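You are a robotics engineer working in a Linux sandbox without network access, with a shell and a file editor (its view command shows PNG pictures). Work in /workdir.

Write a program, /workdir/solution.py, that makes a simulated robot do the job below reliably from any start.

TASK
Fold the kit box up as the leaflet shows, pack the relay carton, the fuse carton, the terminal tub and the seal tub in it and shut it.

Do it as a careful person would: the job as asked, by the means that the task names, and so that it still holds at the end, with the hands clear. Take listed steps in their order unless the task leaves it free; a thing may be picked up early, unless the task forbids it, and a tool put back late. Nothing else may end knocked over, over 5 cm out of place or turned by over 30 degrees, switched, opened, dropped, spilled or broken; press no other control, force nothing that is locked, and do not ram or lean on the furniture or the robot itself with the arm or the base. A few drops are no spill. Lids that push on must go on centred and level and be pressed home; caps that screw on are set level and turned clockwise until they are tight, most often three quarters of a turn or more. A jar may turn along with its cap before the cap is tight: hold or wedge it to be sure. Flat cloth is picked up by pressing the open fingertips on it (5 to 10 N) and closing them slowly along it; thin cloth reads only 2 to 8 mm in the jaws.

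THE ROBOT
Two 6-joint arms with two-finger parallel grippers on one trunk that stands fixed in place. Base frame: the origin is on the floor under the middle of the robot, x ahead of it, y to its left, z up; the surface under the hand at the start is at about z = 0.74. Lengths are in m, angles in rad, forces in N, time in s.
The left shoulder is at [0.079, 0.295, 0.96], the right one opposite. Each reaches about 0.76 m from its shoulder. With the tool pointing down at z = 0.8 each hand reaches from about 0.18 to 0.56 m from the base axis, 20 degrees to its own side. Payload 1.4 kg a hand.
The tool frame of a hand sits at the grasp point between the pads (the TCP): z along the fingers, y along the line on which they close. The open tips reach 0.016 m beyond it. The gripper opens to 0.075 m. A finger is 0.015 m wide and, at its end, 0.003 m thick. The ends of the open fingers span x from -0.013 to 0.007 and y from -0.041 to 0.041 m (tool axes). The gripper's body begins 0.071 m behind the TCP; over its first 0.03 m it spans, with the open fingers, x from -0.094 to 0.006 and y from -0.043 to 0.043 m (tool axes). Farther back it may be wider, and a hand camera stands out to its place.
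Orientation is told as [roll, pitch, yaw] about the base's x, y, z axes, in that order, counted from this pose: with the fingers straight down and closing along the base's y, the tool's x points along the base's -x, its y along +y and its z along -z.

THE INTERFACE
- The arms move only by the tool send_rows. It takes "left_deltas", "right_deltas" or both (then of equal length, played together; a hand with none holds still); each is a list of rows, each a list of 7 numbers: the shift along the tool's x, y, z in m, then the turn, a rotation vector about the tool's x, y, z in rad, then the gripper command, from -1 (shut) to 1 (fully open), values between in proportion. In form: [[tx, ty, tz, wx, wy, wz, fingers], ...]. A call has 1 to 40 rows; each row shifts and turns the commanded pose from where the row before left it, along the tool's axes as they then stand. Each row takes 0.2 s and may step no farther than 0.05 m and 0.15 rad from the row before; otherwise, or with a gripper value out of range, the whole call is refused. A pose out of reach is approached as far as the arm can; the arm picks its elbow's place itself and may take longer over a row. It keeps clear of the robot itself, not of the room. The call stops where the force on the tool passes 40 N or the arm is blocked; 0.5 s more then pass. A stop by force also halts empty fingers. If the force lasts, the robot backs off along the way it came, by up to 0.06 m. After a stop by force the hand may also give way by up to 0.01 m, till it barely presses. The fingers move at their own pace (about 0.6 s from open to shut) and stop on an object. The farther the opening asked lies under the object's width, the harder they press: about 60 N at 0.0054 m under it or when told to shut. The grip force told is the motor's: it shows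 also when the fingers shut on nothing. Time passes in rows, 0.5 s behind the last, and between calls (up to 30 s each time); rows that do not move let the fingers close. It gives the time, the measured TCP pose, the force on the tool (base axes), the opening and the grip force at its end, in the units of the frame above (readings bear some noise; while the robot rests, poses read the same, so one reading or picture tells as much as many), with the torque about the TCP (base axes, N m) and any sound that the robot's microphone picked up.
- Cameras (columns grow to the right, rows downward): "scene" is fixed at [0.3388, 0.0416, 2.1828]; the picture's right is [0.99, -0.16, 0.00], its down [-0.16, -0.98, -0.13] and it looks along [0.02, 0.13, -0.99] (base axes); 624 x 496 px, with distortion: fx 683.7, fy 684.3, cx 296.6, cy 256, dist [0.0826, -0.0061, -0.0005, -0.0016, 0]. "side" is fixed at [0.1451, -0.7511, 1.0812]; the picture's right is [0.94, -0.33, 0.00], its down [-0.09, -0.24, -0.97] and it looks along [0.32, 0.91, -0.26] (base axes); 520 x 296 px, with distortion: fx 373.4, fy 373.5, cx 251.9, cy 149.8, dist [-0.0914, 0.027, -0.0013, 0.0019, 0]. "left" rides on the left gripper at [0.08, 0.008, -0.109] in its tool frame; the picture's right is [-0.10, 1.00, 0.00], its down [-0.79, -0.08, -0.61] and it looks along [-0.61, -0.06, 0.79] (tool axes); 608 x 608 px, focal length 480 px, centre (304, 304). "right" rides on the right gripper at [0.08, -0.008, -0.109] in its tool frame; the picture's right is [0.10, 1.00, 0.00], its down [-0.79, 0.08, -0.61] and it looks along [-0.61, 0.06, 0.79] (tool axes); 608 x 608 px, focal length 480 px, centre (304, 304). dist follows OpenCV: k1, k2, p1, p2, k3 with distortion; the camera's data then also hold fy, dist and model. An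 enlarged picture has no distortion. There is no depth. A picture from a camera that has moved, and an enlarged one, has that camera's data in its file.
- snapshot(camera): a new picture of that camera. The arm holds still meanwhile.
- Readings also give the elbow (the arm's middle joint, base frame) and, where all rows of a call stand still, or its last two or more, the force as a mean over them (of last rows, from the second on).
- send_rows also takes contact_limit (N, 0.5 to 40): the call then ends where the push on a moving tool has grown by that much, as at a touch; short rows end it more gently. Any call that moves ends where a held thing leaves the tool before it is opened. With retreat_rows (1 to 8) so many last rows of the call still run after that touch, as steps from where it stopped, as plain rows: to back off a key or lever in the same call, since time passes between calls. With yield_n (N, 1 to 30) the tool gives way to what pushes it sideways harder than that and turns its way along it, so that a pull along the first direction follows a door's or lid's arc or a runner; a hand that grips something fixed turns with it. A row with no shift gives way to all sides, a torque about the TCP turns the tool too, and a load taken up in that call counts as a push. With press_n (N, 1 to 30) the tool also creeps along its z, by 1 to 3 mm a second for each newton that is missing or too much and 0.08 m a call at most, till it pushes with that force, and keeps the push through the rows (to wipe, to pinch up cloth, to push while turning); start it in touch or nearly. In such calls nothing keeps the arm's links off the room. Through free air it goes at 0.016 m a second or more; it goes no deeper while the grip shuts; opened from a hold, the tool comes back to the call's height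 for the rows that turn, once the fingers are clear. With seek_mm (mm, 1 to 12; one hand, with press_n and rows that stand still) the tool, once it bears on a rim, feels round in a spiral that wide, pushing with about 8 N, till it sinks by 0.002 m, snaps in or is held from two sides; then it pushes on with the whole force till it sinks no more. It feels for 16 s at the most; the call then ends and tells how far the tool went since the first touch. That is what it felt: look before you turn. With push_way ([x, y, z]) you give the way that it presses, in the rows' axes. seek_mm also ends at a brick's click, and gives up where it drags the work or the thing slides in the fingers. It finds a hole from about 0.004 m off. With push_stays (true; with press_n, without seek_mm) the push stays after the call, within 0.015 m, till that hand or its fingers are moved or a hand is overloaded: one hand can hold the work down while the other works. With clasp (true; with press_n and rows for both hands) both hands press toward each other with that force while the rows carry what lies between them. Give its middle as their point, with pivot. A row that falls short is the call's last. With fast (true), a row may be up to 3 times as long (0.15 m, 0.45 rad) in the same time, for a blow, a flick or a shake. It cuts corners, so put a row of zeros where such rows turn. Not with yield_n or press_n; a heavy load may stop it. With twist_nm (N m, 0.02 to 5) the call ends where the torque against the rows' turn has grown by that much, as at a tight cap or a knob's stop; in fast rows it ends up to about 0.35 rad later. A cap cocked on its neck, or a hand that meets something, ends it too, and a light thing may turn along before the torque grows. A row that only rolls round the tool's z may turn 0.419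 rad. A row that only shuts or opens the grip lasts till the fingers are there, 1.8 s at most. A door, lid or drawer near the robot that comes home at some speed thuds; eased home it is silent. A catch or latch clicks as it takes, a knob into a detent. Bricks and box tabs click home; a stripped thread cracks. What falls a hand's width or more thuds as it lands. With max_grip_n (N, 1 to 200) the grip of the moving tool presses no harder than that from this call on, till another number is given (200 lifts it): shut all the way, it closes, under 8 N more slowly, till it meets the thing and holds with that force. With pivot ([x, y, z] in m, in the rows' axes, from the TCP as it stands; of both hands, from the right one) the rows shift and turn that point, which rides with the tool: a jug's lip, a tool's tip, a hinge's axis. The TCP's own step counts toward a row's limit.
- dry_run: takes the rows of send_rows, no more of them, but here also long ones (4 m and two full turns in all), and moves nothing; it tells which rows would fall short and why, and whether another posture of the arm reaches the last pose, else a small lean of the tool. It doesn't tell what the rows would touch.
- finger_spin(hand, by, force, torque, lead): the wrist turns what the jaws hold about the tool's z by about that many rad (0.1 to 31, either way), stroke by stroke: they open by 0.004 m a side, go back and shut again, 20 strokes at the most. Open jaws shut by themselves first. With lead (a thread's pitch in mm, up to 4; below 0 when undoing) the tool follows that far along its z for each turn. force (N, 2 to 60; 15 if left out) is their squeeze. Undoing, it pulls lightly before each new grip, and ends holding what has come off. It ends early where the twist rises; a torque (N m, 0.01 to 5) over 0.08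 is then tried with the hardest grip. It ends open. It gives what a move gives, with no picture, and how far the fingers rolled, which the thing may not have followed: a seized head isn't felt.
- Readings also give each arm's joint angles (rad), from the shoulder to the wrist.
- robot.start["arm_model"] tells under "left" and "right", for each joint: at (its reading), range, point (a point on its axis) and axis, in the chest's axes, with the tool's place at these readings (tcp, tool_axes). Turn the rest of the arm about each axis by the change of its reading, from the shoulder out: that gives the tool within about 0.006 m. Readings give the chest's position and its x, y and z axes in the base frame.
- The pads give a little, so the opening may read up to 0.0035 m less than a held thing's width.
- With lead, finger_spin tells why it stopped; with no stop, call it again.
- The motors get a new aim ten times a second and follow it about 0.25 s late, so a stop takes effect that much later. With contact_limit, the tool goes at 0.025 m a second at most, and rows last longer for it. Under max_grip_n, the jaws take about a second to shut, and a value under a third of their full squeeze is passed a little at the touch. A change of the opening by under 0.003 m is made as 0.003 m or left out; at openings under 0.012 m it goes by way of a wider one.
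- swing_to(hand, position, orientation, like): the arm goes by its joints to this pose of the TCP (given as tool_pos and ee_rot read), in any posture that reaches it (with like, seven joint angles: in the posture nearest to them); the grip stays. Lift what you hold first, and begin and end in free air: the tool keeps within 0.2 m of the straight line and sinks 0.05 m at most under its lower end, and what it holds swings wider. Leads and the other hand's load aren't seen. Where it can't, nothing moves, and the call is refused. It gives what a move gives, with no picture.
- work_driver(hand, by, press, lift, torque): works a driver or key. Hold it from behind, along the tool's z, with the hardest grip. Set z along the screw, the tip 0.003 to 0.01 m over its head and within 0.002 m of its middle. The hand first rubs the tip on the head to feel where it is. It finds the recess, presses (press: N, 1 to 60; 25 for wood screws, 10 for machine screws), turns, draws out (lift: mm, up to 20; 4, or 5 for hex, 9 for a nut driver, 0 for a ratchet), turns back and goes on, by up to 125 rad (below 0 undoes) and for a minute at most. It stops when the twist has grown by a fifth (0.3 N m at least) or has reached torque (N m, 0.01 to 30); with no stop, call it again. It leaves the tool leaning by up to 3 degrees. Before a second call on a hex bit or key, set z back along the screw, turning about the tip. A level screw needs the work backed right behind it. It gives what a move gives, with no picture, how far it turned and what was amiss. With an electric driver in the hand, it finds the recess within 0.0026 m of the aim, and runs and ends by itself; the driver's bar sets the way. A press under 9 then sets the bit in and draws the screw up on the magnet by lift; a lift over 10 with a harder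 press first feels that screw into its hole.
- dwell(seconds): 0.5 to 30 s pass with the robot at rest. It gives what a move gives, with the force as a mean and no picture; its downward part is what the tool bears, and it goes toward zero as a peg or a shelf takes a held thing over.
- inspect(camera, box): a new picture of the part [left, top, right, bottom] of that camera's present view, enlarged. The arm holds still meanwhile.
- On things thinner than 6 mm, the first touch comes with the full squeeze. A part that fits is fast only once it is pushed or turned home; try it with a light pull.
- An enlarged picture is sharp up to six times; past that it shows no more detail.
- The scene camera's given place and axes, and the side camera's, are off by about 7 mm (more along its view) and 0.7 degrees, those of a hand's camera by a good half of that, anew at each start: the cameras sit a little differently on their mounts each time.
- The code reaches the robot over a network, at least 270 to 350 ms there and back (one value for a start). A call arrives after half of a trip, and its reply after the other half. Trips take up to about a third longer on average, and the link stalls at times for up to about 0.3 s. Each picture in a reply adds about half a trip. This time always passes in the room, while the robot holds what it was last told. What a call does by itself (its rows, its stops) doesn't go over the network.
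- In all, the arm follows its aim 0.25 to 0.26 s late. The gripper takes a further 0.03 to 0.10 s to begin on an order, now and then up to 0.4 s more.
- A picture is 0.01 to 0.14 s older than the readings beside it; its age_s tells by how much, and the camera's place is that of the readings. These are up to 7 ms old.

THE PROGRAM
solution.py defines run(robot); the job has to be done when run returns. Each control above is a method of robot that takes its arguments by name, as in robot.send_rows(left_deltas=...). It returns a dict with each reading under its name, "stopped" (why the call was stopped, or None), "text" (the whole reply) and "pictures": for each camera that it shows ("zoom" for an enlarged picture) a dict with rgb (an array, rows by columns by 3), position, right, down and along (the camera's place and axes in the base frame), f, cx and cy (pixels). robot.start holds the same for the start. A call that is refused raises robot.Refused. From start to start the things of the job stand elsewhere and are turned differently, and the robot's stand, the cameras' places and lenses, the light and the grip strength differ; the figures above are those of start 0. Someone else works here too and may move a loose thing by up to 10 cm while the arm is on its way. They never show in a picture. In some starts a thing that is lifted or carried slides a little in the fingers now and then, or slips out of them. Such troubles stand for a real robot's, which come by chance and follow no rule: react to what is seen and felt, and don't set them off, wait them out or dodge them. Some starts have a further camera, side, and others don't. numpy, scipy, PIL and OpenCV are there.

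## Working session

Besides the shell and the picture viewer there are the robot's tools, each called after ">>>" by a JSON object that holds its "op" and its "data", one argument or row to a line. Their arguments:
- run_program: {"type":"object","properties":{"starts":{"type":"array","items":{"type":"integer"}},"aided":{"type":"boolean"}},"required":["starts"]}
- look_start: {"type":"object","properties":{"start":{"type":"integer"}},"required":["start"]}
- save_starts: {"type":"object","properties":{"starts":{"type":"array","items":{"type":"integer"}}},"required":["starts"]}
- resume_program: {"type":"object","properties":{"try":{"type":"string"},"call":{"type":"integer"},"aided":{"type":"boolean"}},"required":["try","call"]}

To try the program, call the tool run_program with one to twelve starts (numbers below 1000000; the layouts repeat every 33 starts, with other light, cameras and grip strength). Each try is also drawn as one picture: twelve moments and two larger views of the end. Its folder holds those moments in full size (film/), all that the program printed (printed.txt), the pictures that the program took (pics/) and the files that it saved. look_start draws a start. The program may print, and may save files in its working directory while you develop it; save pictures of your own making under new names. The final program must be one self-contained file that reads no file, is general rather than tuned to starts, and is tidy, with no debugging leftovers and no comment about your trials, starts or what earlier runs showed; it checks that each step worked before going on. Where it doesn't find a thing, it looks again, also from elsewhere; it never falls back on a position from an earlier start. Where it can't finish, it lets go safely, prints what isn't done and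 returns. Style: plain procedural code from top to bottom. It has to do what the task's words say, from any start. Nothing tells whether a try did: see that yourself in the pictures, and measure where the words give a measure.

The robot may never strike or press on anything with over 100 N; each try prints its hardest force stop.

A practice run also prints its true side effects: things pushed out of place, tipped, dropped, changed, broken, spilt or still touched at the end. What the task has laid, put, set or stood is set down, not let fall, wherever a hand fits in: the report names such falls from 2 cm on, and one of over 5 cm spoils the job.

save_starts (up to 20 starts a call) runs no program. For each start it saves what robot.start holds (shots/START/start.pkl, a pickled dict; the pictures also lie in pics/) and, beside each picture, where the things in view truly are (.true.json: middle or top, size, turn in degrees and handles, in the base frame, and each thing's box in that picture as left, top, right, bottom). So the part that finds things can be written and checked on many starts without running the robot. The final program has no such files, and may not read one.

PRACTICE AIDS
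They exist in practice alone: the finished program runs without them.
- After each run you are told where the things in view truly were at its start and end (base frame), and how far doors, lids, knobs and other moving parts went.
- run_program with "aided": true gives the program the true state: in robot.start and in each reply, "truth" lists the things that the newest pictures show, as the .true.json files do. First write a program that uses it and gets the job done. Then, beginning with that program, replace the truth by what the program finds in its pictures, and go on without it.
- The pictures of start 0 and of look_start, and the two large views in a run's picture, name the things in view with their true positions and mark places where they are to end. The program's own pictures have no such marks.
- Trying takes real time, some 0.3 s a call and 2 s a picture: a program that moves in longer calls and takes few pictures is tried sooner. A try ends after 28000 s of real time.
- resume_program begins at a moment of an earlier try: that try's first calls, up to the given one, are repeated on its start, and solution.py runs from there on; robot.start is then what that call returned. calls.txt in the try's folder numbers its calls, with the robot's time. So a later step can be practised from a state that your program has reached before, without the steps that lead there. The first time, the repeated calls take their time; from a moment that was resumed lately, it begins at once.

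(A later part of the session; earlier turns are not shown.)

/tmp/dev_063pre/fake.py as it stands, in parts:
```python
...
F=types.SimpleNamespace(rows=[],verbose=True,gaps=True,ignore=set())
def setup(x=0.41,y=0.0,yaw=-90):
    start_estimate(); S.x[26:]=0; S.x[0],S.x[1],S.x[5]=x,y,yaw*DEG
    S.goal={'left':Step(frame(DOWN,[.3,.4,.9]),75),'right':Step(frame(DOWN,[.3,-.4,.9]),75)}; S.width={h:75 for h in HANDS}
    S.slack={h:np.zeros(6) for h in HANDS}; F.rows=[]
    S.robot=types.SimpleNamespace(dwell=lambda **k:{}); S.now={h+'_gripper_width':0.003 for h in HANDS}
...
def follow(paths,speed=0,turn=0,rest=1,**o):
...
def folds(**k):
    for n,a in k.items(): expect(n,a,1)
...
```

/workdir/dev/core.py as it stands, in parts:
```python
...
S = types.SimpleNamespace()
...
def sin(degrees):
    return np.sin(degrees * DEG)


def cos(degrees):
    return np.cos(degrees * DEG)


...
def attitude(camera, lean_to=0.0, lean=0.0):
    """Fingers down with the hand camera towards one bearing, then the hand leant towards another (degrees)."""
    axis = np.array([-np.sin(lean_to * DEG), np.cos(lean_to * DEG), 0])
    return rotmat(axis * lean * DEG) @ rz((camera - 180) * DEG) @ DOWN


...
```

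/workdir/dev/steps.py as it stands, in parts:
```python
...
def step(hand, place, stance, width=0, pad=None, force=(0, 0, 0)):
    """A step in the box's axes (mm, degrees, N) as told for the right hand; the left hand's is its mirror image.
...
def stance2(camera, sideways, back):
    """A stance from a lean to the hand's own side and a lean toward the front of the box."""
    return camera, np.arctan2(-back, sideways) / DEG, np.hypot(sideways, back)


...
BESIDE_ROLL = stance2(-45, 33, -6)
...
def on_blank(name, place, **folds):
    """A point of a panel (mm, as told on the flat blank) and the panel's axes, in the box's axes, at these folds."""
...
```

```bash
cd /workdir; cat dev/clash.py; cat > /tmp/t3.py <<'E'
import sys; sys.path.insert(0,'/workdir/dev')
from fake import *
F.verbose=False
def fpts(R):
    P=[]
    for s in np.linspace(0,60,61):
        x0=np.interp(s,(0,28,46,60),(-5,-30,-46,-62))-1; t=np.interp(s,(0,28,46,60),(2.2,7,13,19))
        for x in np.linspace(x0,6,12):
            for y in (-t,t): P.append((x,y,-s))
    return np.array(P)@R.T
def offset(st,ang,inset):
    P=fpts(attitude(*st)); n=np.array([0,sin(ang),cos(ang)]); k=P[:,0]<inset
    h=P[k]@n; j=h.argmax(); return h[j],P[k][j]@[0,-cos(ang),sin(ang)],P[:,2].min()
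for st in [stance2(c,s,b) for c in (-90,-115,-140) for s,b in ((52,0),(44,0),(44,15),(52,12))]:
    out=[]
    for place in ((0.44,0,-90),(0.385,-0.12,-101),(0.39,0,-92)):
        setup(*place); folds(rside=87,lside=87,rfe=88,lfe=88,rbe=88,lbe=88)
        S.goal['right']=step('right',(33,14,3),BESIDE_ROLL)
        def under(a):
            h,r,low=offset(st,a,16); p,ax=on_blank('inner',(67,-136+r,-1.5-h),front=a); p[2]=max(p[2],1-low)
            return step('left',p,st,0,force=3*ax[:,2])
        S.goal['left']=under(0); F.rows=[]
        follow({'left':[under(a) for a in range(0,101,10)]}); r=F.rows[0]
        out.append('j %.2f %s gap %.0f x %.0f z %.0f'%(r[1][0],r[1][1],r[2][0]*1000,r[3][0]*1000,r[4][0]*1000))
    print(np.round(st),' | '.join(out),[np.round(offset(st,a,16)[:2]).tolist() for a in (0,45,90)])
E
python /tmp/t3.py
```

```text
"""offline clearance model (dev only)"""
from core import *
from scipy.spatial import ConvexHull
from functools import lru_cache
def fill(part,step=0.006):
    h=ConvexHull(part,qhull_options='QJ'); out=[]
    for t in part[h.simplices]:
        n=int(max(np.linalg.norm(t-np.roll(t,1,0),axis=1))/step)+1
        a,b=np.meshgrid(np.arange(n+1),np.arange(n+1)); k=a+b<=n
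        out.append(t[0]+np.outer(a[k]/n,t[1]-t[0])+np.outer(b[k]/n,t[2]-t[0]))
    P=np.vstack(out); return P[np.unique((P/step*1.5).round(),axis=0,return_index=True)[1]]
def lump(xs,ys,zs): return np.array([(x,y,z) for x in xs for y in ys for z in zs],float)*MM
@lru_cache(None)
def cloud(w):
    parts=gripper_parts(w*MM)[3:]
    P=[fill(p,0.003) for p in parts]; names=['finger']*len(P)
    for n,p in (('body',lump((-100,6),(-43,43),(-68,-92))),('motor',lump((-73,-15),(-29,29),(-92,-200))),('stalk',lump((-15,70),(-8,8),(-120,-135))),('cam',lump((68,102),(-18,18),(-103,-138)))):
        P.append(fill(p)); names.append(n)
    return np.vstack(P),np.concatenate([[n]*len(p) for n,p in zip(names,P)])
def arm(h,q,w):
    M,pts,ax=links(h,q); P,N=cloud(round(w)); P=apply(M,P)
    s=np.linspace(0,1,25)[:,None]
    rods=np.vstack([pts[2]+s*(pts[3]-pts[2]),pts[3]+s[::3]*(pts[4]-pts[3]),pts[4]-s[::3]*ax[4]*0.068])
    return np.vstack([P,rods]),np.r_[N,['fore']*25,['wrist']*9,['nose']*9],np.r_[np.zeros(len(P)),[0.035]*25,[0.035]*18]
def gap(qL,wL,qR,wR):
    A,NA,rA=arm('left',qL,wL); B,NB,rB=arm('right',qR,wR); best=(9,)
    for k in (rB==0,rB>0):
        d,i=cKDTree(B[k]).query(A); d=d-rA-rB[k][i]-0.012*(rA>0)-0.012*(rB[k][i]>0); j=d.argmin(); best=min(best,(d[j],NA[j],NB[k][i[j]]))
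    return best
[-90.   0.  52.] j 0.60 l3 gap 110 x 175 z 21 | j 0.71 l5 gap 111 x 153 z 21 | j 0.42 l3 gap 109 x 130 z 21 [[21.0, -28.0], [35.0, -6.0], [28.0, 21.0]]
[-90.   0.  44.] j 0.61 l3 gap 100 x 169 z 33 | j 0.76 l3 gap 101 x 145 z 33 | j 0.43 l3 gap 99 x 124 z 33 [[28.0, -34.0], [44.0, -4.0], [34.0, 28.0]]
[-90. -19.  46.] j 0.40 l3 gap 118 x 147 z 31 | j 0.57 l3 gap 118 x 126 z 31 | j 0.23 l3 gap 117 x 102 z 31 [[29.0, -22.0], [36.0, 5.0], [22.0, 29.0]]
[-90. -13.  53.] j 0.43 l3 gap 123 x 155 z 19 | j 0.57 l3 gap 124 x 137 z 19 | j 0.26 l3 gap 123 x 111 z 19 [[22.0, -21.0], [30.0, 1.0], [21.0, 22.0]]
[-115.    0.   52.] j 0.62 l5 gap 130 x 203 z -8 | j 0.67 l5 gap 129 x 179 z -8 | j 0.52 l3 gap 129 x 158 z -8 [[23.0, 3.0], [19.0, -10.0], [20.0, 7.0]]
[-115.    0.   44.] j 0.74 l3 gap 123 x 206 z 8 | j 0.81 l5 gap 124 x 181 z 8 | j 0.56 l3 gap 122 x 161 z 8 [[32.0, 2.0], [23.0, -9.0], [22.0, 10.0]]
[-115.  -19.   46.] j 0.47 l3 gap 126 x 168 z 22 | j 0.62 l3 gap 126 x 146 z 22 | j 0.30 l3 gap 125 x 124 z 22 [[31.0, 11.0], [21.0, -2.0], [16.0, 13.0]]
[-115.  -13.   53.] j 0.47 l3 gap 128 x 168 z 3 | j 0.60 l3 gap 127 x 149 z 3 | j 0.30 l3 gap 127 x 124 z 3 [[22.0, 8.0], [19.0, -5.0], [17.0, 9.0]]
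[-140.    0.   52.] j 0.61 l5 gap 125 x 224 z -19 | j 0.59 l6 gap 125 x 196 z -19 | j 0.49 l3 gap 125 x 178 z -19 [[24.0, -1.0], [18.0, 16.0], [14.0, -1.0]]
[-140.    0.   44.] j 0.66 l3 gap 123 x 223 z -7 | j 0.61 l6 gap 123 x 191 z -7 | j 0.49 l3 gap 123 x 176 z -7 [[31.0, -3.0], [24.0, 20.0], [14.0, 2.0]]
[-140.  -19.   46.] j 0.46 l3 gap 122 x 192 z -2 | j 0.53 l6 gap 122 x 164 z -2 | j 0.29 l3 gap 122 x 146 z -2 [[30.0, 6.0], [17.0, 26.0], [11.0, 4.0]]
[-140.  -13.   53.] j 0.50 l3 gap 124 x 198 z -18 | j 0.51 l6 gap 124 x 174 z -18 | j 0.33 l3 gap 124 x 153 z -18 [[23.0, 4.0], [13.0, 20.0], [12.0, 2.0]]
```

```bash
cd /workdir; ls; wc -l dev/*.py; cat dev/steps.py
```

```text
dev
pics
runs
shots
solution.py
start0
tools
view
    83 dev/box.py
    29 dev/clash.py
   909 dev/core.py
   105 dev/dbg.py
    23 dev/exp.py
    78 dev/fake.py
    13 dev/go.py
   265 dev/items.py
    48 dev/kin.py
    95 dev/main.py
   188 dev/moves.py
   404 dev/steps.py
  2240 total
import core
from core import *


def step(hand, place, stance, width=0, pad=None, force=(0, 0, 0)):
    """A step in the box's axes (mm, degrees, N) as told for the right hand; the left hand's is its mirror image.

    With pad (a bearing), the place is not the middle between the tips but the tip of the finger on that side.
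    """
    R = attitude(*stance)
    aside = 0 if pad is None else np.sign(R[:, 1] @ [cos(pad), sin(pad), 0]) * width / 2
    place = np.array(place) - aside * R[:, 1]
    mirror = np.diag([SIGN[hand], 1, 1])
    return Step(at(*mirror @ place, mirror @ R @ np.diag([1, SIGN[hand], 1])), width, rz(S.x[5]) @ mirror @ force)


def wait(seconds):
    note(S.robot.dwell(seconds=seconds))
    core.trace('wait')


def hold_floor(hand, x, y, press=16, stance=(-90, 0, 28), check=True):
    high = max(18, (present(hand).pose[2, 3] - TABLE) / MM)
    follow({hand: [step(hand, (x, y, z), stance) for z in (high, 18)]})
    if check:
        look_before(hand)
    follow({hand: [step(hand, (x, y, 3), stance, force=(0, 0, -f)) for f in (0, press)]}, 0.04)


def lift_hand(hand, z=85):
    M, width, _ = present(hand)
    follow({hand: [Step(M, width), Step(shifted(M, UP * max(TABLE + z * MM - M[2, 3], 0)), width)]})


def stand_by(hand):
    lift_hand(hand)
    follow({hand: [step(hand, (170, 0, 85), (-90, 0, 15))]})


def edge_point(radius, angle, bite, lean):
    """Distance out and height of a fingertip whose pad bears on the edge of a flap (mm)."""
    slope = min(lean, 90 - angle)
    return (radius * cos(angle) + 1.5 * sin(angle) - bite * sin(slope),
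            1.5 + radius * sin(angle) - 1.5 * cos(angle) - bite * cos(slope))


def reached(hand):
    """Where the fingertips are, in the terms of step()."""
    return (inv(box_place()) @ core.tip(hand))[:3, 3] / MM * [SIGN[hand], 1, 1]


def prise_side(hand, grip=13):
    def P(x, z, force=(0, 0, 0)):
        return step(hand, (x, 0, z), (-90, 0, 6), 36, 0, force)
    follow({hand: [P(140, 70), P(137, 9)]})
    look_before(hand)
    follow({hand: [P(135, 0, (0, 0, -4)), P(129, 0, (-grip, 0, -4))]}, 0.03, rest=2)
    for z in range(15, 40, 3):
        follow({hand: [P(129, z, (-grip, 0, 0))]}, 0.02, rest=0)
        if reached(hand)[2] > 22:
            break
    x, _, z = reached(hand) + [18, 0, 0]
    follow({hand: [P(x, z), P(x, 62), P(142, 62), P(142, 9)]}, 0.1)


def push_side(hand):
    def P(angle, push):
        lean = np.interp(angle, (20, 90, 150), (25, 15, 5))
        out, z = edge_point(43, angle, np.interp(angle, (5, 60, 110), (3, 7, 10)), lean)
        rise = min(lean, 90 - angle)
        return step(hand, (86.5 + out, 0, max(z, 0)), (-90, 0, lean), 36, 0, (-push * cos(rise), 0, push * sin(rise)))
    follow({hand: [step(hand, (x, 0, 0), (-90, 0, 25), 36, 0, (-f, 0, -3)) for x, f in ((139, 0), (129, 7))]}, 0.03, rest=2)
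    follow({hand: [P(a, np.interp(a, (20, 45, 70, 120, 135, 150), (8, 4, 3, 3, 5, 9))) for a in range(10, 151, 10)]}, 0.035)
    wait(25)
    back = [P(a, 0) for a in range(135, 65, -15)]
    follow({hand: back + [step(hand, (108, 0, 70), (-90, 0, 15), 36, 0)]}, 0.05)
    expect(hand[0] + 'side', 85, 6)
    expect(hand[0] + 'fe', -6, 8)
    expect(hand[0] + 'be', -6, 8)


def turn_ear(hand, end, last=132):
    """Swing the front (end -1) or back (end 1) ear inward."""
    def P(angle, z=22, push=0):
        c, s = cos(angle), sin(angle)
        stance = (min(90 - angle, 45), 10, 18) if end < 0 else (-90, -40, 20)
        return step(hand, (90 - 36 * s + 6 * c, end * (63.2 + 36 * c + 6 * s), z), stance, force=(-push * c, -push * end * s, 0))
    follow({hand: [P(-25, 80), P(-25)]})
    look_before(hand)
    follow({hand: [P(angle, push=1) for angle in np.linspace(0, last, 10)]}, 0.04)
    wait(10)
    follow({hand: [P(last - 30), P(last - 60), P(last - 65, 80)]}, 0.06)
    expect(hand[0] + ('fe' if end < 0 else 'be'), 82, 8)


def raise_side(hand):
    hold_floor(OTHER[hand], 34, 0, 20)
    if fold(hand[0] + 'side') < 10:
        prise_side(hand)
    push_side(hand)


def turn_ears(hand):
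    """Swing both ears of one side inward, and look at them with the other hand's camera."""
    ears = {1: hand[0] + 'be', -1: hand[0] + 'fe'}
    hold_floor(OTHER[hand], 34, 0)
    for end, name in ears.items():
        if fold(name) < 72:
            turn_ear(hand, end)
    stand_by(hand)
    lift_hand(OTHER[hand])
    follow({OTHER[hand]: [step(OTHER[hand], (70, 0, 100), (-10, -60, 15), 75)]})
    look(OTHER[hand], *ears.values())


def stance2(camera, sideways, back):
    """A stance from a lean to the hand's own side and a lean toward the front of the box."""
    return camera, np.arctan2(-back, sideways) / DEG, np.hypot(sideways, back)


def prise_front(hand, grip=9):
    def P(y, z, force=(0, 0, 0), lean=25, x=12):
        return step(hand, (x, y, z + 1.5), stance2(0, 15, lean), 24, -90, force)
    follow({hand: [P(-165, 60, lean=10, x=130), P(-168, 30, lean=10), P(-164, 8, lean=10)]})
    look_before(hand)
    follow({hand: [P(-162, 0, (0, 0, -4), 10), P(-156, 0, (0, grip, -4), 10)]}, 0.03, rest=2)
    follow({hand: [P(-156, 0, (0, grip, 0), 10), P(-154, 18, (0, grip, 1), 10)]}, 0.03, rest=10)
    follow({hand: [P(-155, 10, (0, 4, 0), 10), P(-156, 5, (0, 1, 0), 10), P(-159, 4, lean=10), P(-168, 5, lean=10)]}, 0.02)
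    follow({hand: [P(-164, 0, (0, 0, -3)), P(-156, 0, (0, 6, -3))]}, 0.03, rest=2)
    follow({hand: [P(y, z, (0, f, 2.5)) for y, z, f in ((-153, 18, 6), (-146, 32, 5), (-134, 46, 4), (-118, 60, 3))]}, 0.03, rest=5)
    follow({hand: [P(-134, 46), P(-152, 30), P(-170, 20)]}, 0.03)
    expect('front', 18, 6)


def roll_point(front, top, inner, bite, lean):
    """Where a fingertip bears on the outside of the inner wall near its edge, and the slope of that contact."""
    angles = np.cumsum([front, top, inner])
    slope = min(lean, 90 - angles[2])
    y = -66.5 - cos(angles) @ [43, 6.9, 39.8] - 1.5 * sin(angles[2]) + bite * sin(slope)
    z = 1.5 + sin(angles) @ [43, 6.9, 39.8] - 1.5 * cos(angles[2]) - bite * cos(slope)
    return y, z, slope


BESIDE_ROLL = stance2(-45, 33, -6)
ROLL = [  # front, top, inner, lean, opening, push
    (8, 0, 0, 25, 0, 0), (16, 4, 3, 25, 0, 5), (28, 7, 6, 25, 0, 4), (42, 7, 6, 25, 0, 3), (58, 6, 5, 22, 0, 2.5),
    (75, 6, 5, 18, 14, 2.5), (90, 8, 7, 12, 24, 3), (92, 18, 14, 8, 32, 7), (92, 42, 10, 4, 36, 5), (92, 66, 9, 0, 38, 5),
    (91, 85, 12, 0, 38, 8), (91, 92, 25, 0, 35, 11), (90, 92, 45, 0, 30, 7), (90, 92, 62, 0, 24, 3), (90, 90, 75, 0, 18, 1)]


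def roll_front(hand, first=0, last=99):
    path = []
    for front, top, inner, lean, width, push in ROLL[first:last]:
        y, z, slope = roll_point(front, top, inner, 13, lean - 10)
        path.append(step(hand, (29, y - 3 * max(cos(slope), 0), max(z, 3)), stance2(0, 30 - 0.5 * lean, lean), width, 90,
                         (0, push * cos(slope), push * sin(slope))))
    follow({hand: path}, 0.04)


def lock_front(hand):
    """Squeeze the inner wall against the front wall while the other hand presses its top. Gives whether the tabs click."""
    def about(z, back, width=0):
        return step(hand, (30, -60 - (z > 20) * 3, z), stance2(0, 30, back), width)

    def on_top(z, push=0, y=-62):
        return step(other, (52, y, z), stance2(-80, 36, 0), force=(0, 0, -push))
    other, S.heard = OTHER[hand], ''
    for k in range(3):
        set_grip(hand, 0)
        for back in (3, 6, 9, 12):
            follow({hand: [about(17, back)]}, 0.03, 0.2, rest=2)
            if S.now[hand + '_gripper_width'] < 0.0115:
                break
        follow({hand: [about(17, 0)]}, 0.03, 0.2)
        if k == 0:
            follow({other: [step(other, (x, 14, z), BESIDE_ROLL) for x, z in ((33, 3), (56, 60))] + [on_top(62), on_top(56)]}, 0.1)
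            settle([other], 0.0015, 2)
        follow({other: [on_top(47), on_top(47, 8)]}, 0.03, rest=2)
        set_grip(hand, 15)
        for push in (14, 2, 18):
            if 'click' not in S.heard:
                follow({other: [on_top(46, push)]}, rest=4)
        if 'click' in S.heard:
            follow({other: [on_top(46, 16)]}, rest=15)
        follow({other: [on_top(47), on_top(57)]})
        if 'click' in S.heard:
            break
    set_grip(hand, 30)
    follow({hand: [about(70, 0, 30)], other: [step(other, (90, -62, 85), stance2(-80, 36, 0))]})
    return 'click' in S.heard


def fold_front():
    hold_floor('right', 33, 14, 18, BESIDE_ROLL)
    prise_front('left')
    roll_front('left')
    folds = {'front': 90, 'top': 84, 'inner': 95, 'rside': 90, 'lside': 90, 'rfe': 90, 'lfe': 90}
    if not lock_front('left'):
        folds = {'front': 50, 'top': 50, 'inner': 58}
    for name, degrees in folds.items():
        expect(name, degrees, 1.5 if degrees == 90 else 4)


def on_blank(name, place, **folds):
    """A point of a panel (mm, as told on the flat blank) and the panel's axes, in the box's axes, at these folds."""
    angles = S.x[FOLDS].copy()
    for key, degrees in folds.items():
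        angles[NAMES.index(key) - 1] = degrees * DEG
    F = panel_frames(frame(p=(0, 0, CARD / 2)), angles)[NAMES.index(name)]
    return apply(F, np.array(place) * MM) / MM, F[:3, :3]


def posed(hand, place, R, width, force=(0, 0, 0)):
    mirror = np.diag([SIGN[hand], 1, 1])
    return Step(at(*mirror @ place, mirror @ R @ np.diag([1, SIGN[hand], 1])), width, rz(S.x[5]) @ mirror @ force)


def pinch(hand, name, place, bearing, camera, width, back_off=0, force=(0, 0, 0), **folds):
    """A step with the jaws about a panel's faces, the fingers pointing along a bearing of the flat blank."""
    point, axes = on_blank(name, (*place, 0), **folds)
    z = np.array([cos(bearing), sin(bearing), 0])
    x = camera * np.cross(UP, z)
    R = axes @ np.stack([x, np.cross(z, x), z], 1)
    return posed(hand, point - back_off * R[:, 2], R, width, force)


def put_estimate(place):
    S.x[:2], S.x[5] = place[:2, 3], np.arctan2(place[1, 0], place[0, 0])


def shift_box(hand, place):
    """Carry the pinched box to another place."""
    grip = inv(box_place()) @ present(hand).pose
    put_estimate(place)
    follow({hand: [Step(place @ grip, 0)]}, 0.05, 0.3)
    box_may_have_moved(0.003, 0.02)


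def on_wall(hand, z, width):
    return step(hand, (87, 5, z), stance2(-90, 0, 8), width)


def raise_lid(place):
    def wall(z, width):
        return on_wall('left', z, width)

    def under(back, lid, out=0, push=0):
        angle = back + lid
        point, _ = on_blank('lid', (96 + out, np.interp(angle, (30, 90), (168, 196)), -1.5), back=back, lid=lid)
        point += [0, 7 * sin(angle), -18 * max(cos(angle), 0)]
        point[2] = max(point[2], 2)
        return step('right', point, stance2(-90, 52, 12), 0, force=(0, -push * sin(angle), push * cos(angle)))
    follow({'left': [wall(85, 30), wall(55, 30)]})
    look_before('left')
    follow({'left': [wall(22, 30)]}, 0.08)
    set_grip('left', 0)
    follow({'left': [wall(57, 0)]}, 0.05)
    shift_box('left', place)
    beside = under(0, 0, 45)
    follow({'right': [beside._replace(pose=shifted(beside.pose, UP * 0.08)), beside, under(0, 0)]}, 0.1)
    follow({'left': [wall(26, 0)]}, 0.05)
    set_grip('left', 30)
    follow({'left': [wall(70, 30)]})
    hold_floor('left', 32, -12, 18, stance2(20, 26, 14), False)
    follow({'right': [under(b, 5, 0, f) for b, f in ((10, 3), (20, 3), (35, 2), (50, 1.5), (65, 1.5), (80, 1.5), (92, 2))]}, 0.05)
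    follow({'right': [under(91, a, 0, f) for a, f in ((15, 4), (28, 4), (40, 3))]}, 0.05)
    wait(10)
    follow({'right': [under(b, a) for b, a in ((75, 30), (60, 24), (45, 15))] + [under(42, 12, 45)]}, 0.06)
    expect('back', 48, 6)
    expect('lid', 20, 6)


def sloped(slope):
    """The folds of back wall and lid when the lid is drawn from its rest to this slope."""
    extra = slope - fold('back') - fold('lid')
    return {'back': fold('back') + 0.6 * extra, 'lid': fold('lid') + 0.4 * extra}


def take_lid(hand, name, place, bearing, upright=86):
    """Put the open jaws about a panel of the leaning lid, draw the lid upright with them and shut them."""
    def P(slope, width, back_off=0):
        there, held = (pinch(hand, name, place, bearing, 1, width, **sloped(s), **{name: 0}).pose for s in (slope, upright))
        R = rz(-SIGN[hand] * 0.45 * (upright - slope) * DEG) @ held[:3, :3]
        return Step(frame(R, there[:3, 3] - back_off * MM * R[:, 2]), width)
    leaning = fold('back') + fold('lid')
    follow({hand: [P(leaning - 2, 60, 55)]})
    look_before(hand)
    follow({hand: [P(leaning - 2, 60), P((leaning + upright) / 2, 44), P(upright, 16)]}, 0.07)
    set_grip(hand, 0)


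def on_wing(hand, wing, width=0, back_off=0):
    return pinch(hand, 'rwing', (100, 176), 204, 1, width, back_off, **sloped(86), rwing=wing)


def on_flap(hand, width=0, back_off=0, flap=0, slope=86, place=(52, 220), bearing=215):
    return pinch(hand, 'flap', place, bearing, 1, width, back_off, **sloped(slope), flap=flap)


def astride(hand, x, front, width, push=0):
    """The jaws astride the upright lid's side edge, the front pad this far before the lid."""
    middle, _ = on_blank('lid', (x, 164, front - width / 2), **sloped(86))
    there = posed(hand, middle, np.eye(3), width, (-push, 0, 0))
    return there._replace(pose=frame(on_wing(hand, 0).pose[:3, :3], there.pose[:3, 3]))


def fold_wing(hand, last=113):
    """Twist a wing inward, then slide the jaws over the lid's edge, so that they lay it over against the lid."""
    follow({hand: [on_wing(hand, 0, 40, 45), on_wing(hand, 0, 40), on_wing(hand, 0, 14)]}, 0.08)
    set_grip(hand, 0)
    follow({hand: [on_wing(hand, a) for a in np.linspace(0, last, 9)]}, 0.05, 0.4, rest=15)
    follow({hand: [on_wing(hand, a) for a in (96, 80, 64)]}, 0.05, 0.4)
    set_grip(hand, 24)
    follow({hand: [on_wing(hand, 64, 24, 36), on_wing(hand, 34, 30, 38), astride(hand, 130, 22, 38), astride(hand, 104, 22, 38)]}, 0.08)
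    settle([hand], 0.0015, 3)
    follow({hand: [astride(hand, 92, 22, 38), astride(hand, 79, 22, 38, 1.5)]}, 0.03)
    follow({hand: [astride(hand, 70, 22, 30, 2), astride(hand, 52, 22, 26, 2), astride(hand, 52, 13.5, 15)]}, 0.03)
    wait(5)
    follow({hand: [astride(hand, 52, 38, 42), astride(hand, 100, 38, 56), astride(hand, 132, 38, 56)]}, 0.05)
    expect(hand[0] + 'wing', 93, 6)


def hand_over_flap(hand, back_off, **grasp):
    follow({hand: [on_flap(hand, 30, back_off, **grasp), on_flap(hand, 30, 0, **grasp), on_flap(hand, 14, 0, **grasp)]}, 0.08)
    set_grip(hand, 0)
    set_grip(OTHER[hand], 30)
    follow({OTHER[hand]: [on_flap(OTHER[hand], 30, 70)]}, 0.08)


def fold_flap(hand, last=120):
    def P(flap, slope, width=0, back_off=0):
        return on_flap(hand, width, back_off, flap, slope, (50, 257), 229)
    follow({hand: [P(a, np.interp(a, (0, 20, 120), (86, 80, 41))) for a in np.linspace(0, last, 12)]}, 0.05, 0.4)
    wait(8)
    follow({hand: [P(last * 0.8, 54), P(last * 0.58, 64)]}, 0.05, 0.4)
    set_grip(hand, 18)
    follow({hand: [P(last * 0.58, 64, 18, 50)]}, 0.06)
    expect('flap', 0.58 * last, 8)
    expect('back', 41, 6)
    expect('lid', 20, 6)


def fold_wings_and_flap():
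    hold_floor('left', 32, -12, 18, stance2(20, 26, 14))
    take_lid('right', 'flap', (52, 220), 215)
    lift_hand('left')
    follow({'left': [step('left', (170, 0, 100), (-60, 0, 40))]})
    fold_wing('left')
    hand_over_flap('left', 62)
    fold_wing('right')
    hand_over_flap('right', 38, place=(50, 257), bearing=229)
    follow({'left': [step('left', (170, 0, 120), (-20, 0, 40))]})
    hold_floor('left', 36, -12, 18, stance2(20, 27, 14), False)
    fold_flap('right')


def on_lid(hand, back, lid, push=0, x=60, along=75, clear=0):
    slope = back + lid
    point, axes = on_blank('lid', (x, 109.8 + along, -1.5 - clear - np.interp(slope, (100, 180), (7, 2))), back=back, lid=lid)
    return step(hand, point, stance2(-90, np.interp(slope, (100, 180), (52, 35)), 12), force=push * axes[:, 2])


def on_corner(hand, gape, flap, wider=0, above=0, push=0):
    """The open jaws astride the fold between lid and flap, one fingertip on each."""
    folds = {'back': 90, 'lid': 90 - gape, 'flap': flap}
    upper, _ = on_blank('lid', (20, 208, -1.5), **folds)
    lower, axes = on_blank('flap', (20, 254, -1.5), **folds)
    across = upper - lower
    return step(hand, (upper + lower) / 2 + UP * above, stance2(0, 18, np.arctan2(across[2], across[1]) / DEG),
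                np.linalg.norm(across) + wider, force=push * axes[:, 2] - 1.2 * UP * (above == 0))


def shut_lid():
    def wall(z, width, y=-63, back=0):
        return step('left', (45, y, z), stance2(0, 12, back), width)

    def behind(x, y, z, push=0):
        return step('right', (x, y, z), stance2(-72, 46, -7), force=(0, -push, 0))

    def pressing(gape, width, lean, push=0):
        point, _ = on_blank('lid', (20, 208, -1.5), back=90, lid=90 - gape)
        return step('left', point, stance2(0, 18, lean), width, 90, (0, 0, -push))
    back, lid = fold('back'), fold('lid')
    follow({'left': [wall(85, 34), wall(60, 34)],
            'right': [on_lid('right', back, lid, x=140, clear=15), on_lid('right', back, lid, clear=15)]}, 0.1)
    look_before('left')
    follow({'left': [wall(32, 34)]}, 0.06)
    set_grip('left', 0)
    follow({'right': [on_lid('right', b, a, f) for b, a, f in ((back, lid, 0), (60, 22, 0.5), (75, 25, 0.8), (86, 27, 1))]}, 0.05)
    set_grip('left', 30)
    follow({'left': [wall(56, 30, back=15), wall(60, 30, -115, 15)]}, 0.1)
    follow({'right': [on_lid('right', 90, a, 2.2) for a in (36, 47, 59)]}, 0.05)
    settle(['right'], 0.003, 3)
    follow({'left': [wall(125, 40, -115, 10), on_corner('left', 32, 70, 6, 25), on_corner('left', 32, 70, 6, 4)]}, 0.1)
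    follow({'left': [on_corner('left', 26, 70, 4)]}, 0.04)
    follow({'right': [on_lid('right', 90, 58, clear=15), behind(70, 92, 75), behind(40, 92, 14), behind(-8, 88, 10)]}, 0.1)
    follow({'right': [behind(-8, 75, 10)]}, 0.03)
    tuck = (25, 80, 1.2), (25, 90, 2.7), (25, 100, 4.2), (24, 108, 5.2), (17, 108, 5.2), (11, 104, 4.5)
    follow({'left': [on_corner('left', gape, flap, push=f) for gape, flap, f in tuck],
            'right': [behind(-8, 75, 10, max(f - 2, 0)) for _, _, f in tuck]}, 0.02)
    follow({'left': [pressing(10, 35, 20, 2), pressing(6, 32, 10, 3), pressing(0, 31, 0, 4), pressing(0, 31, 0, 6)],
            'right': [behind(-8, 75, 10)]}, 0.03)
    wait(10)
    follow({'left': [pressing(0, 31, 0), pressing(25, 31, 0)], 'right': [behind(-8, 88, 10), behind(60, 92, 60)]}, 0.03)
```

```bash
cd /workdir; cat dev/main.py; cat dev/go.py; cat dev/dbg.py; cat tools/lg.sh
```

```text
import core
from core import *
from steps import *
from items import *
from moves import *

# ---------------------------------------------------------------- the job


def attempt(what, action, done, *doubtful):
    """Do a step, and again if need be, until the box is seen to be as it should."""
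    for _ in range(3):
        core.trace('BEGIN ' + what)  #dev
        try:
            action()
        except Lost:
            core.trace('LOST')  #dev
        for hand in HANDS:
            stand_by(hand)
        locate(*doubtful)
        if done():
            return
    raise Unfinished(what)


def bring_to(part):
    place = best_place(part)
    if not is_at(place, 0.018, 5):
        attempt('moving the box', lambda: move_by_wall(place), lambda: is_at(place, 0.018, 5))


def look_round():
    withdraw(*HANDS)
    survey(take('scene'))
    search_box(180)
    locate()
    for hand in HANDS:
        calibrate(hand, 4)
    locate()
    survey(take('scene'))


def make_ready():
    lay_out()
    for hand in HANDS:
        calibrate(hand, 3)
    for hand in HANDS:
        travel(hand, step(hand, (170, 0, 85), (-90, 0, 15)))


def fold_sides():
    for hand in ('right', 'left'):
        side = hand[0] + 'side'
        attempt('raising the %s wall' % hand, lambda: raise_side(hand), lambda: fold(side) > 76, side)
    for hand in HANDS:
        attempt('turning the %s ears in' % hand, lambda: turn_ears(hand), lambda: min(fold(hand[0] + 'fe'), fold(hand[0] + 'be')) > 72)


def close_front():
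    bring_to('front')
    attempt('rolling the front wall', fold_front, lambda: 'click' in S.heard and fold('front') > 80, 'front', 'top', 'inner')


def stand_lid():
    attempt('raising the lid', lambda: raise_lid(best_place('lid')), lambda: fold('back') + fold('lid') > 55, 'back')
    bring_to('wings')


def fold_lid():
    attempt('folding the wings and the flap', fold_wings_and_flap, lambda: True, 'rwing', 'lwing', 'flap')


def pack_all():
    withdraw(*HANDS)
    for _ in range(14):
        locate()
        missing = [name for name in ITEMS if not (find_item(name) and packed(name))]
        if not missing:
            return
        pack(missing[0])
    raise Unfinished('packing the ' + ' and the '.join(missing))


def close_box():
    for hand in HANDS:
        travel(hand, step(hand, (170, 0, 85), (-90, 0, 15)))
    shut_lid()
    withdraw(*HANDS)
    expect('back', 88, 3)
    expect('lid', 92, 4)
    expect('flap', 86, 5)
    locate()


STAGES = [look_round, make_ready, fold_sides, close_front, stand_lid, fold_lid, pack_all, close_box]
"""development driver: stages with checkpoints"""
from dbg import *
import dbg, main, traceback, glob
def go(robot,first=None,last=None,ck=None):
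    names=[f.__name__ for f in main.STAGES]
    if ck: load(robot,glob.glob('/workdir/runs/'+ck)[0])
    else: begin(Wrap(robot))
    try:
        for f in main.STAGES[names.index(first) if first else 0:names.index(last)+1 if last else 99]:
            f(); log('STAGE',f.__name__,status([])); save(f.__name__)
        print('done',status([]))
    except Unfinished as e: log('UNFINISHED',e); print('UNFINISHED',e)
    except Exception: log('CRASH',traceback.format_exc()); print('CRASH',traceback.format_exc()[-300:])
"""development wrapper: logging, overlays, checkpoints"""
import pickle,os,time,json,sys
import core
from core import *
np.set_printoptions(precision=1,suppress=True,linewidth=190)
TRUE={'rside':'right side','lside':'left side','rfe':'right front ear','lfe':'left front ear','rbe':'right back ear','lbe':'left back ear','front':'front wall','top':'wall top','inner':'inner wall','back':'back wall','lid':'lid','rwing':'right lid wing','lwing':'left lid wing','flap':'lid flap'}
D=types.SimpleNamespace(strict=False,n=0,truth={},seen={},f=None,t0=time.time())
def log(*a):
    if D.f is None: D.f=open('log.txt','a')
    print('[%d]'%D.n,*a,file=D.f); D.f.flush()
class Wrap:
    def __init__(s,r): s.r=r; s.start=r.start; s.Refused=r.Refused; s.see(r.start)
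    def see(s,r):
        D.seen={t['name']:t for t in r.get('truth',[])} or D.seen; D.truth.update(D.seen)
    def __getattr__(s,k):
        def f(**kw):
            D.n+=1
            r=getattr(s.r,k)(**kw); s.see(r)
            if r.get('stopped'): log('STOPPED',r['stopped'])
            ex=[l for l in r['text'].split('\n') if not l.startswith(('clock','left_','right_','chest','left joints','right joints'))]
            if ex and k not in('inspect','snapshot','dry_run'): log('TEXT',str(ex)[:220])
            if k=='send_rows' and 'out of reach' in r['text'] and D.strict: raise SystemExit('short')
            return r
        return f
def tang(): return {n:D.seen['kit box '+m]['now'] for n,m in TRUE.items() if 'kit box '+m in D.seen}
def tbox():
    b=D.truth.get('kit box'); return (b['centre'],b['yaw'],b['tilt']) if b else None
def inbox(h): return inv(at(0,0,0,np.eye(3)))@tip(h)
def show(tag='',hands=HANDS):
    log(tag,*['%s %s F%s'%(h[0],inbox(h)[:3,3]*1000,np.array(S.now[h+'_wrist_force'])) for h in hands],' '.join('%s=%.0f'%kv for kv in tang().items() if abs(kv[1])>=1),tbox())
def overlay(camera,p,x=None,k=1,edges=True):
    x=S.x if x is None else x
    im=p['rgb'][:,:,::-1].copy(); C=camera_pose(camera,p,x); F=panel_frames(box_pose(x),x[FOLDS])
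    if k!=1: im=cv2.resize(im,None,fx=k,fy=k,interpolation=cv2.INTER_CUBIC)
    for i,o in enumerate(OUTLINES):
        P=apply(F[i],np.c_[o,np.zeros(len(o))])
        if ((P-C[:3,3])@C[:3,2]).min()>0.01: cv2.polylines(im,[np.round(((project(p,C,P)+0.5)*k-0.5)*16).astype(np.int32)],True,(0,255,255),1,cv2.LINE_AA,4)
    if edges:
        for u in card_edges(camera,p,C)[0]: im[int((u[1]+.5)*k),int((u[0]+.5)*k)]=(255,0,255)
    for h in HANDS:
        for s in(-1,1):
            u=project(p,C,apply(tip(h),[0.0055,s*(S.now[h+'_gripper_width']/2+.001),0])); cv2.circle(im,tuple(int(v) for v in np.clip((u+.5)*k,-999,9999)),2,(0,0,255),-1)
    return im
def state(): return {k:v for k,v in vars(S).items() if k!='robot'}
core.checkpoint=lambda n:save(n)
_absorb=core.absorb; _look=core.look; _take=core.take; _close=core.take_close
def keep(f):
    def g(*a): D.pic=f(*a); D.before=pickle.dumps({k:v for k,v in state().items() if k not in('scene','now','spots')}); return D.pic
    return g
core.take=take=keep(_take); core.take_close=take_close=keep(_close)
def look_(camera,*a):
    os.makedirs('ov',exist_ok=True); t0={h:inbox(h)[:3,3] for h in HANDS}; t=time.process_time(); S.last_fit=(0,0,0)
    ok=_look(camera,*a); ta=tang(); p=D.pic; t=time.process_time()-t
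    st=pickle.loads(D.before); st['now']={k:v for k,v in S.now.items() if k!='pictures'}
    pickle.dump((camera,p,a,{},st,dict(D.seen)),open('ov/%03d.pkl'%D.n,'wb'))
    log('look',camera,ok,'fit %.2f n%d r%.0f'%S.last_fit,'c%.0f'%contradiction(S.x,*evidence(camera,p)),*[(inbox(h)[:3,3]-t0[h])*1000 for h in HANDS if h==camera],'box',S.x[:2]*1000,'%.1f'%(S.x[5]/DEG),tboxs()," ".join('%s=%.0f/%s'%(n,fold(n),'%.0f'%ta[n] if n in ta else '?') for n in NAMES[1:] if abs(fold(n))>1.5 or abs(ta.get(n,0))>1.5))
    cv2.imwrite('ov/%03d.jpg'%D.n,overlay(camera,p)); return ok
core.look=look=look_
_note=core.note
def note_(r):
    _note(r)
    if 'left_tool_pos' in r:
        with open('lag.pkl','ab') as f: pickle.dump((D.n,dict(S.aim),dict(S.q),{k:v for k,v in r.items() if k.startswith(('left_','right_','clock'))}),f)
core.note=note=note_
def save(name):
    pickle.dump((D.n,state(),D.truth),open('ck_%s.pkl'%name,'wb')); log('CHECKPOINT',name,'call',D.n,'clock',S.now['clock'],'real %.0f'%(time.time()-D.t0))
def load(robot,path):
    D.n,st,D.truth=pickle.load(open(path,'rb')); vars(S).update(st); S.robot=Wrap(robot)
    if 'grip' in st and 'width' not in st:
        S.width={h:(g+1)*37.5 for h,g in S.grip.items()}; S.goal={h:Step(M,S.width[h],st.get('push',{}).get(h,np.zeros(3))) for h,M in S.goal.items()}
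def use_truth(doubt=1.0):
    for n,a in tang().items(): expect(n,a,doubt)
def lean_of(h):
    z=-inbox(h)[:3,2]; return np.array([np.arctan2(z[0],z[2]),np.arctan2(z[1],z[2])])/DEG
def status(hands=HANDS):
    B=inv(at(0,0,0,np.eye(3)))
    return ' '.join('%s%s e%s F%s w%.0f'%(h[0].upper(),inbox(h)[:3,3]*1000,(inbox(h)[:3,3]-(B@S.goal[h].pose)[:3,3])*1000 if h in S.goal else '',(rz(S.x[5]).T@np.array(S.now[h+'_wrist_force'])).round().astype(int),S.now[h+'_gripper_width']*1000) for h in hands)+' | '+' '.join('%s=%.0f'%kv for kv in tang().items() if abs(kv[1])>=1)+' '+tboxs()
def tboxs():
    b=tbox(); return '(%.0f %.0f %.0f y%.0f t%.0f)'%(*(np.array(b[0])*1000),b[1],b[2]) if b else ''
_follow=core.follow
def follow_(paths,*a,**kw):
    r=_follow(paths,*a,**kw); log(sys._getframe(1).f_code.co_name,status(paths)); return r
core.follow=follow=follow_
def peek(tag=''):
    p=take_close(apply(box_pose(),[0,0.03,0.03]),0.2); cv2.imwrite('peek%03d.jpg'%D.n,p['rgb'][:,:,::-1]); log('peek',tag,status([]))

core.trace=lambda tag: log(tag,status([]),'t%.0f real %.0f'%(S.now['clock'],time.time()-D.t0))
def stepwise(mod,snap=None):
    """run every step of a follow as its own call, for finer logs"""
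    def f(paths,*a,**kw):
        n=max(map(len,paths.values())); name=sys._getframe(1).f_code.co_name
        for k in range(n):
            r=_follow({h:[p[min(k,len(p)-1)]] for h,p in paths.items()},*a,**kw); log(name,k,status(paths))
        if snap: cv2.imwrite('side%03d.jpg'%D.n,take(snap)['rgb'][:,:,::-1])
        return r
    mod.follow=f
def report(name,f):
    t=D.truth.get(name)
    log('ITEM',name,None if f is None else '%s y%.0f %s m%.1f'%(f.centre*1000,f.yaw/DEG,f.size,f.misfit),'true',t and (t['centre'],t['yaw'],t['tilt']))
core.report=report

_settle=core.settle
def settle_(hands,*a,**kw):
    r=_settle(hands,*a,**kw); log('settle',status(hands)); return r
core.settle=settle=settle_
#!/bin/bash
# lg.sh runprefix width dropfolds grep-v
for d in /workdir/runs/$1*; do echo $d; grep -Ev "${4:-zzzz}" $d/log.txt | sed -E "s/  */ /g; s/\[ /[/g; s/ \]/]/g; s/\.( |\])/\1/g; s/\b(${3:-zzz})=[-0-9~\/?]+ ?//g" | cut -c1-${2:-200}; done
```

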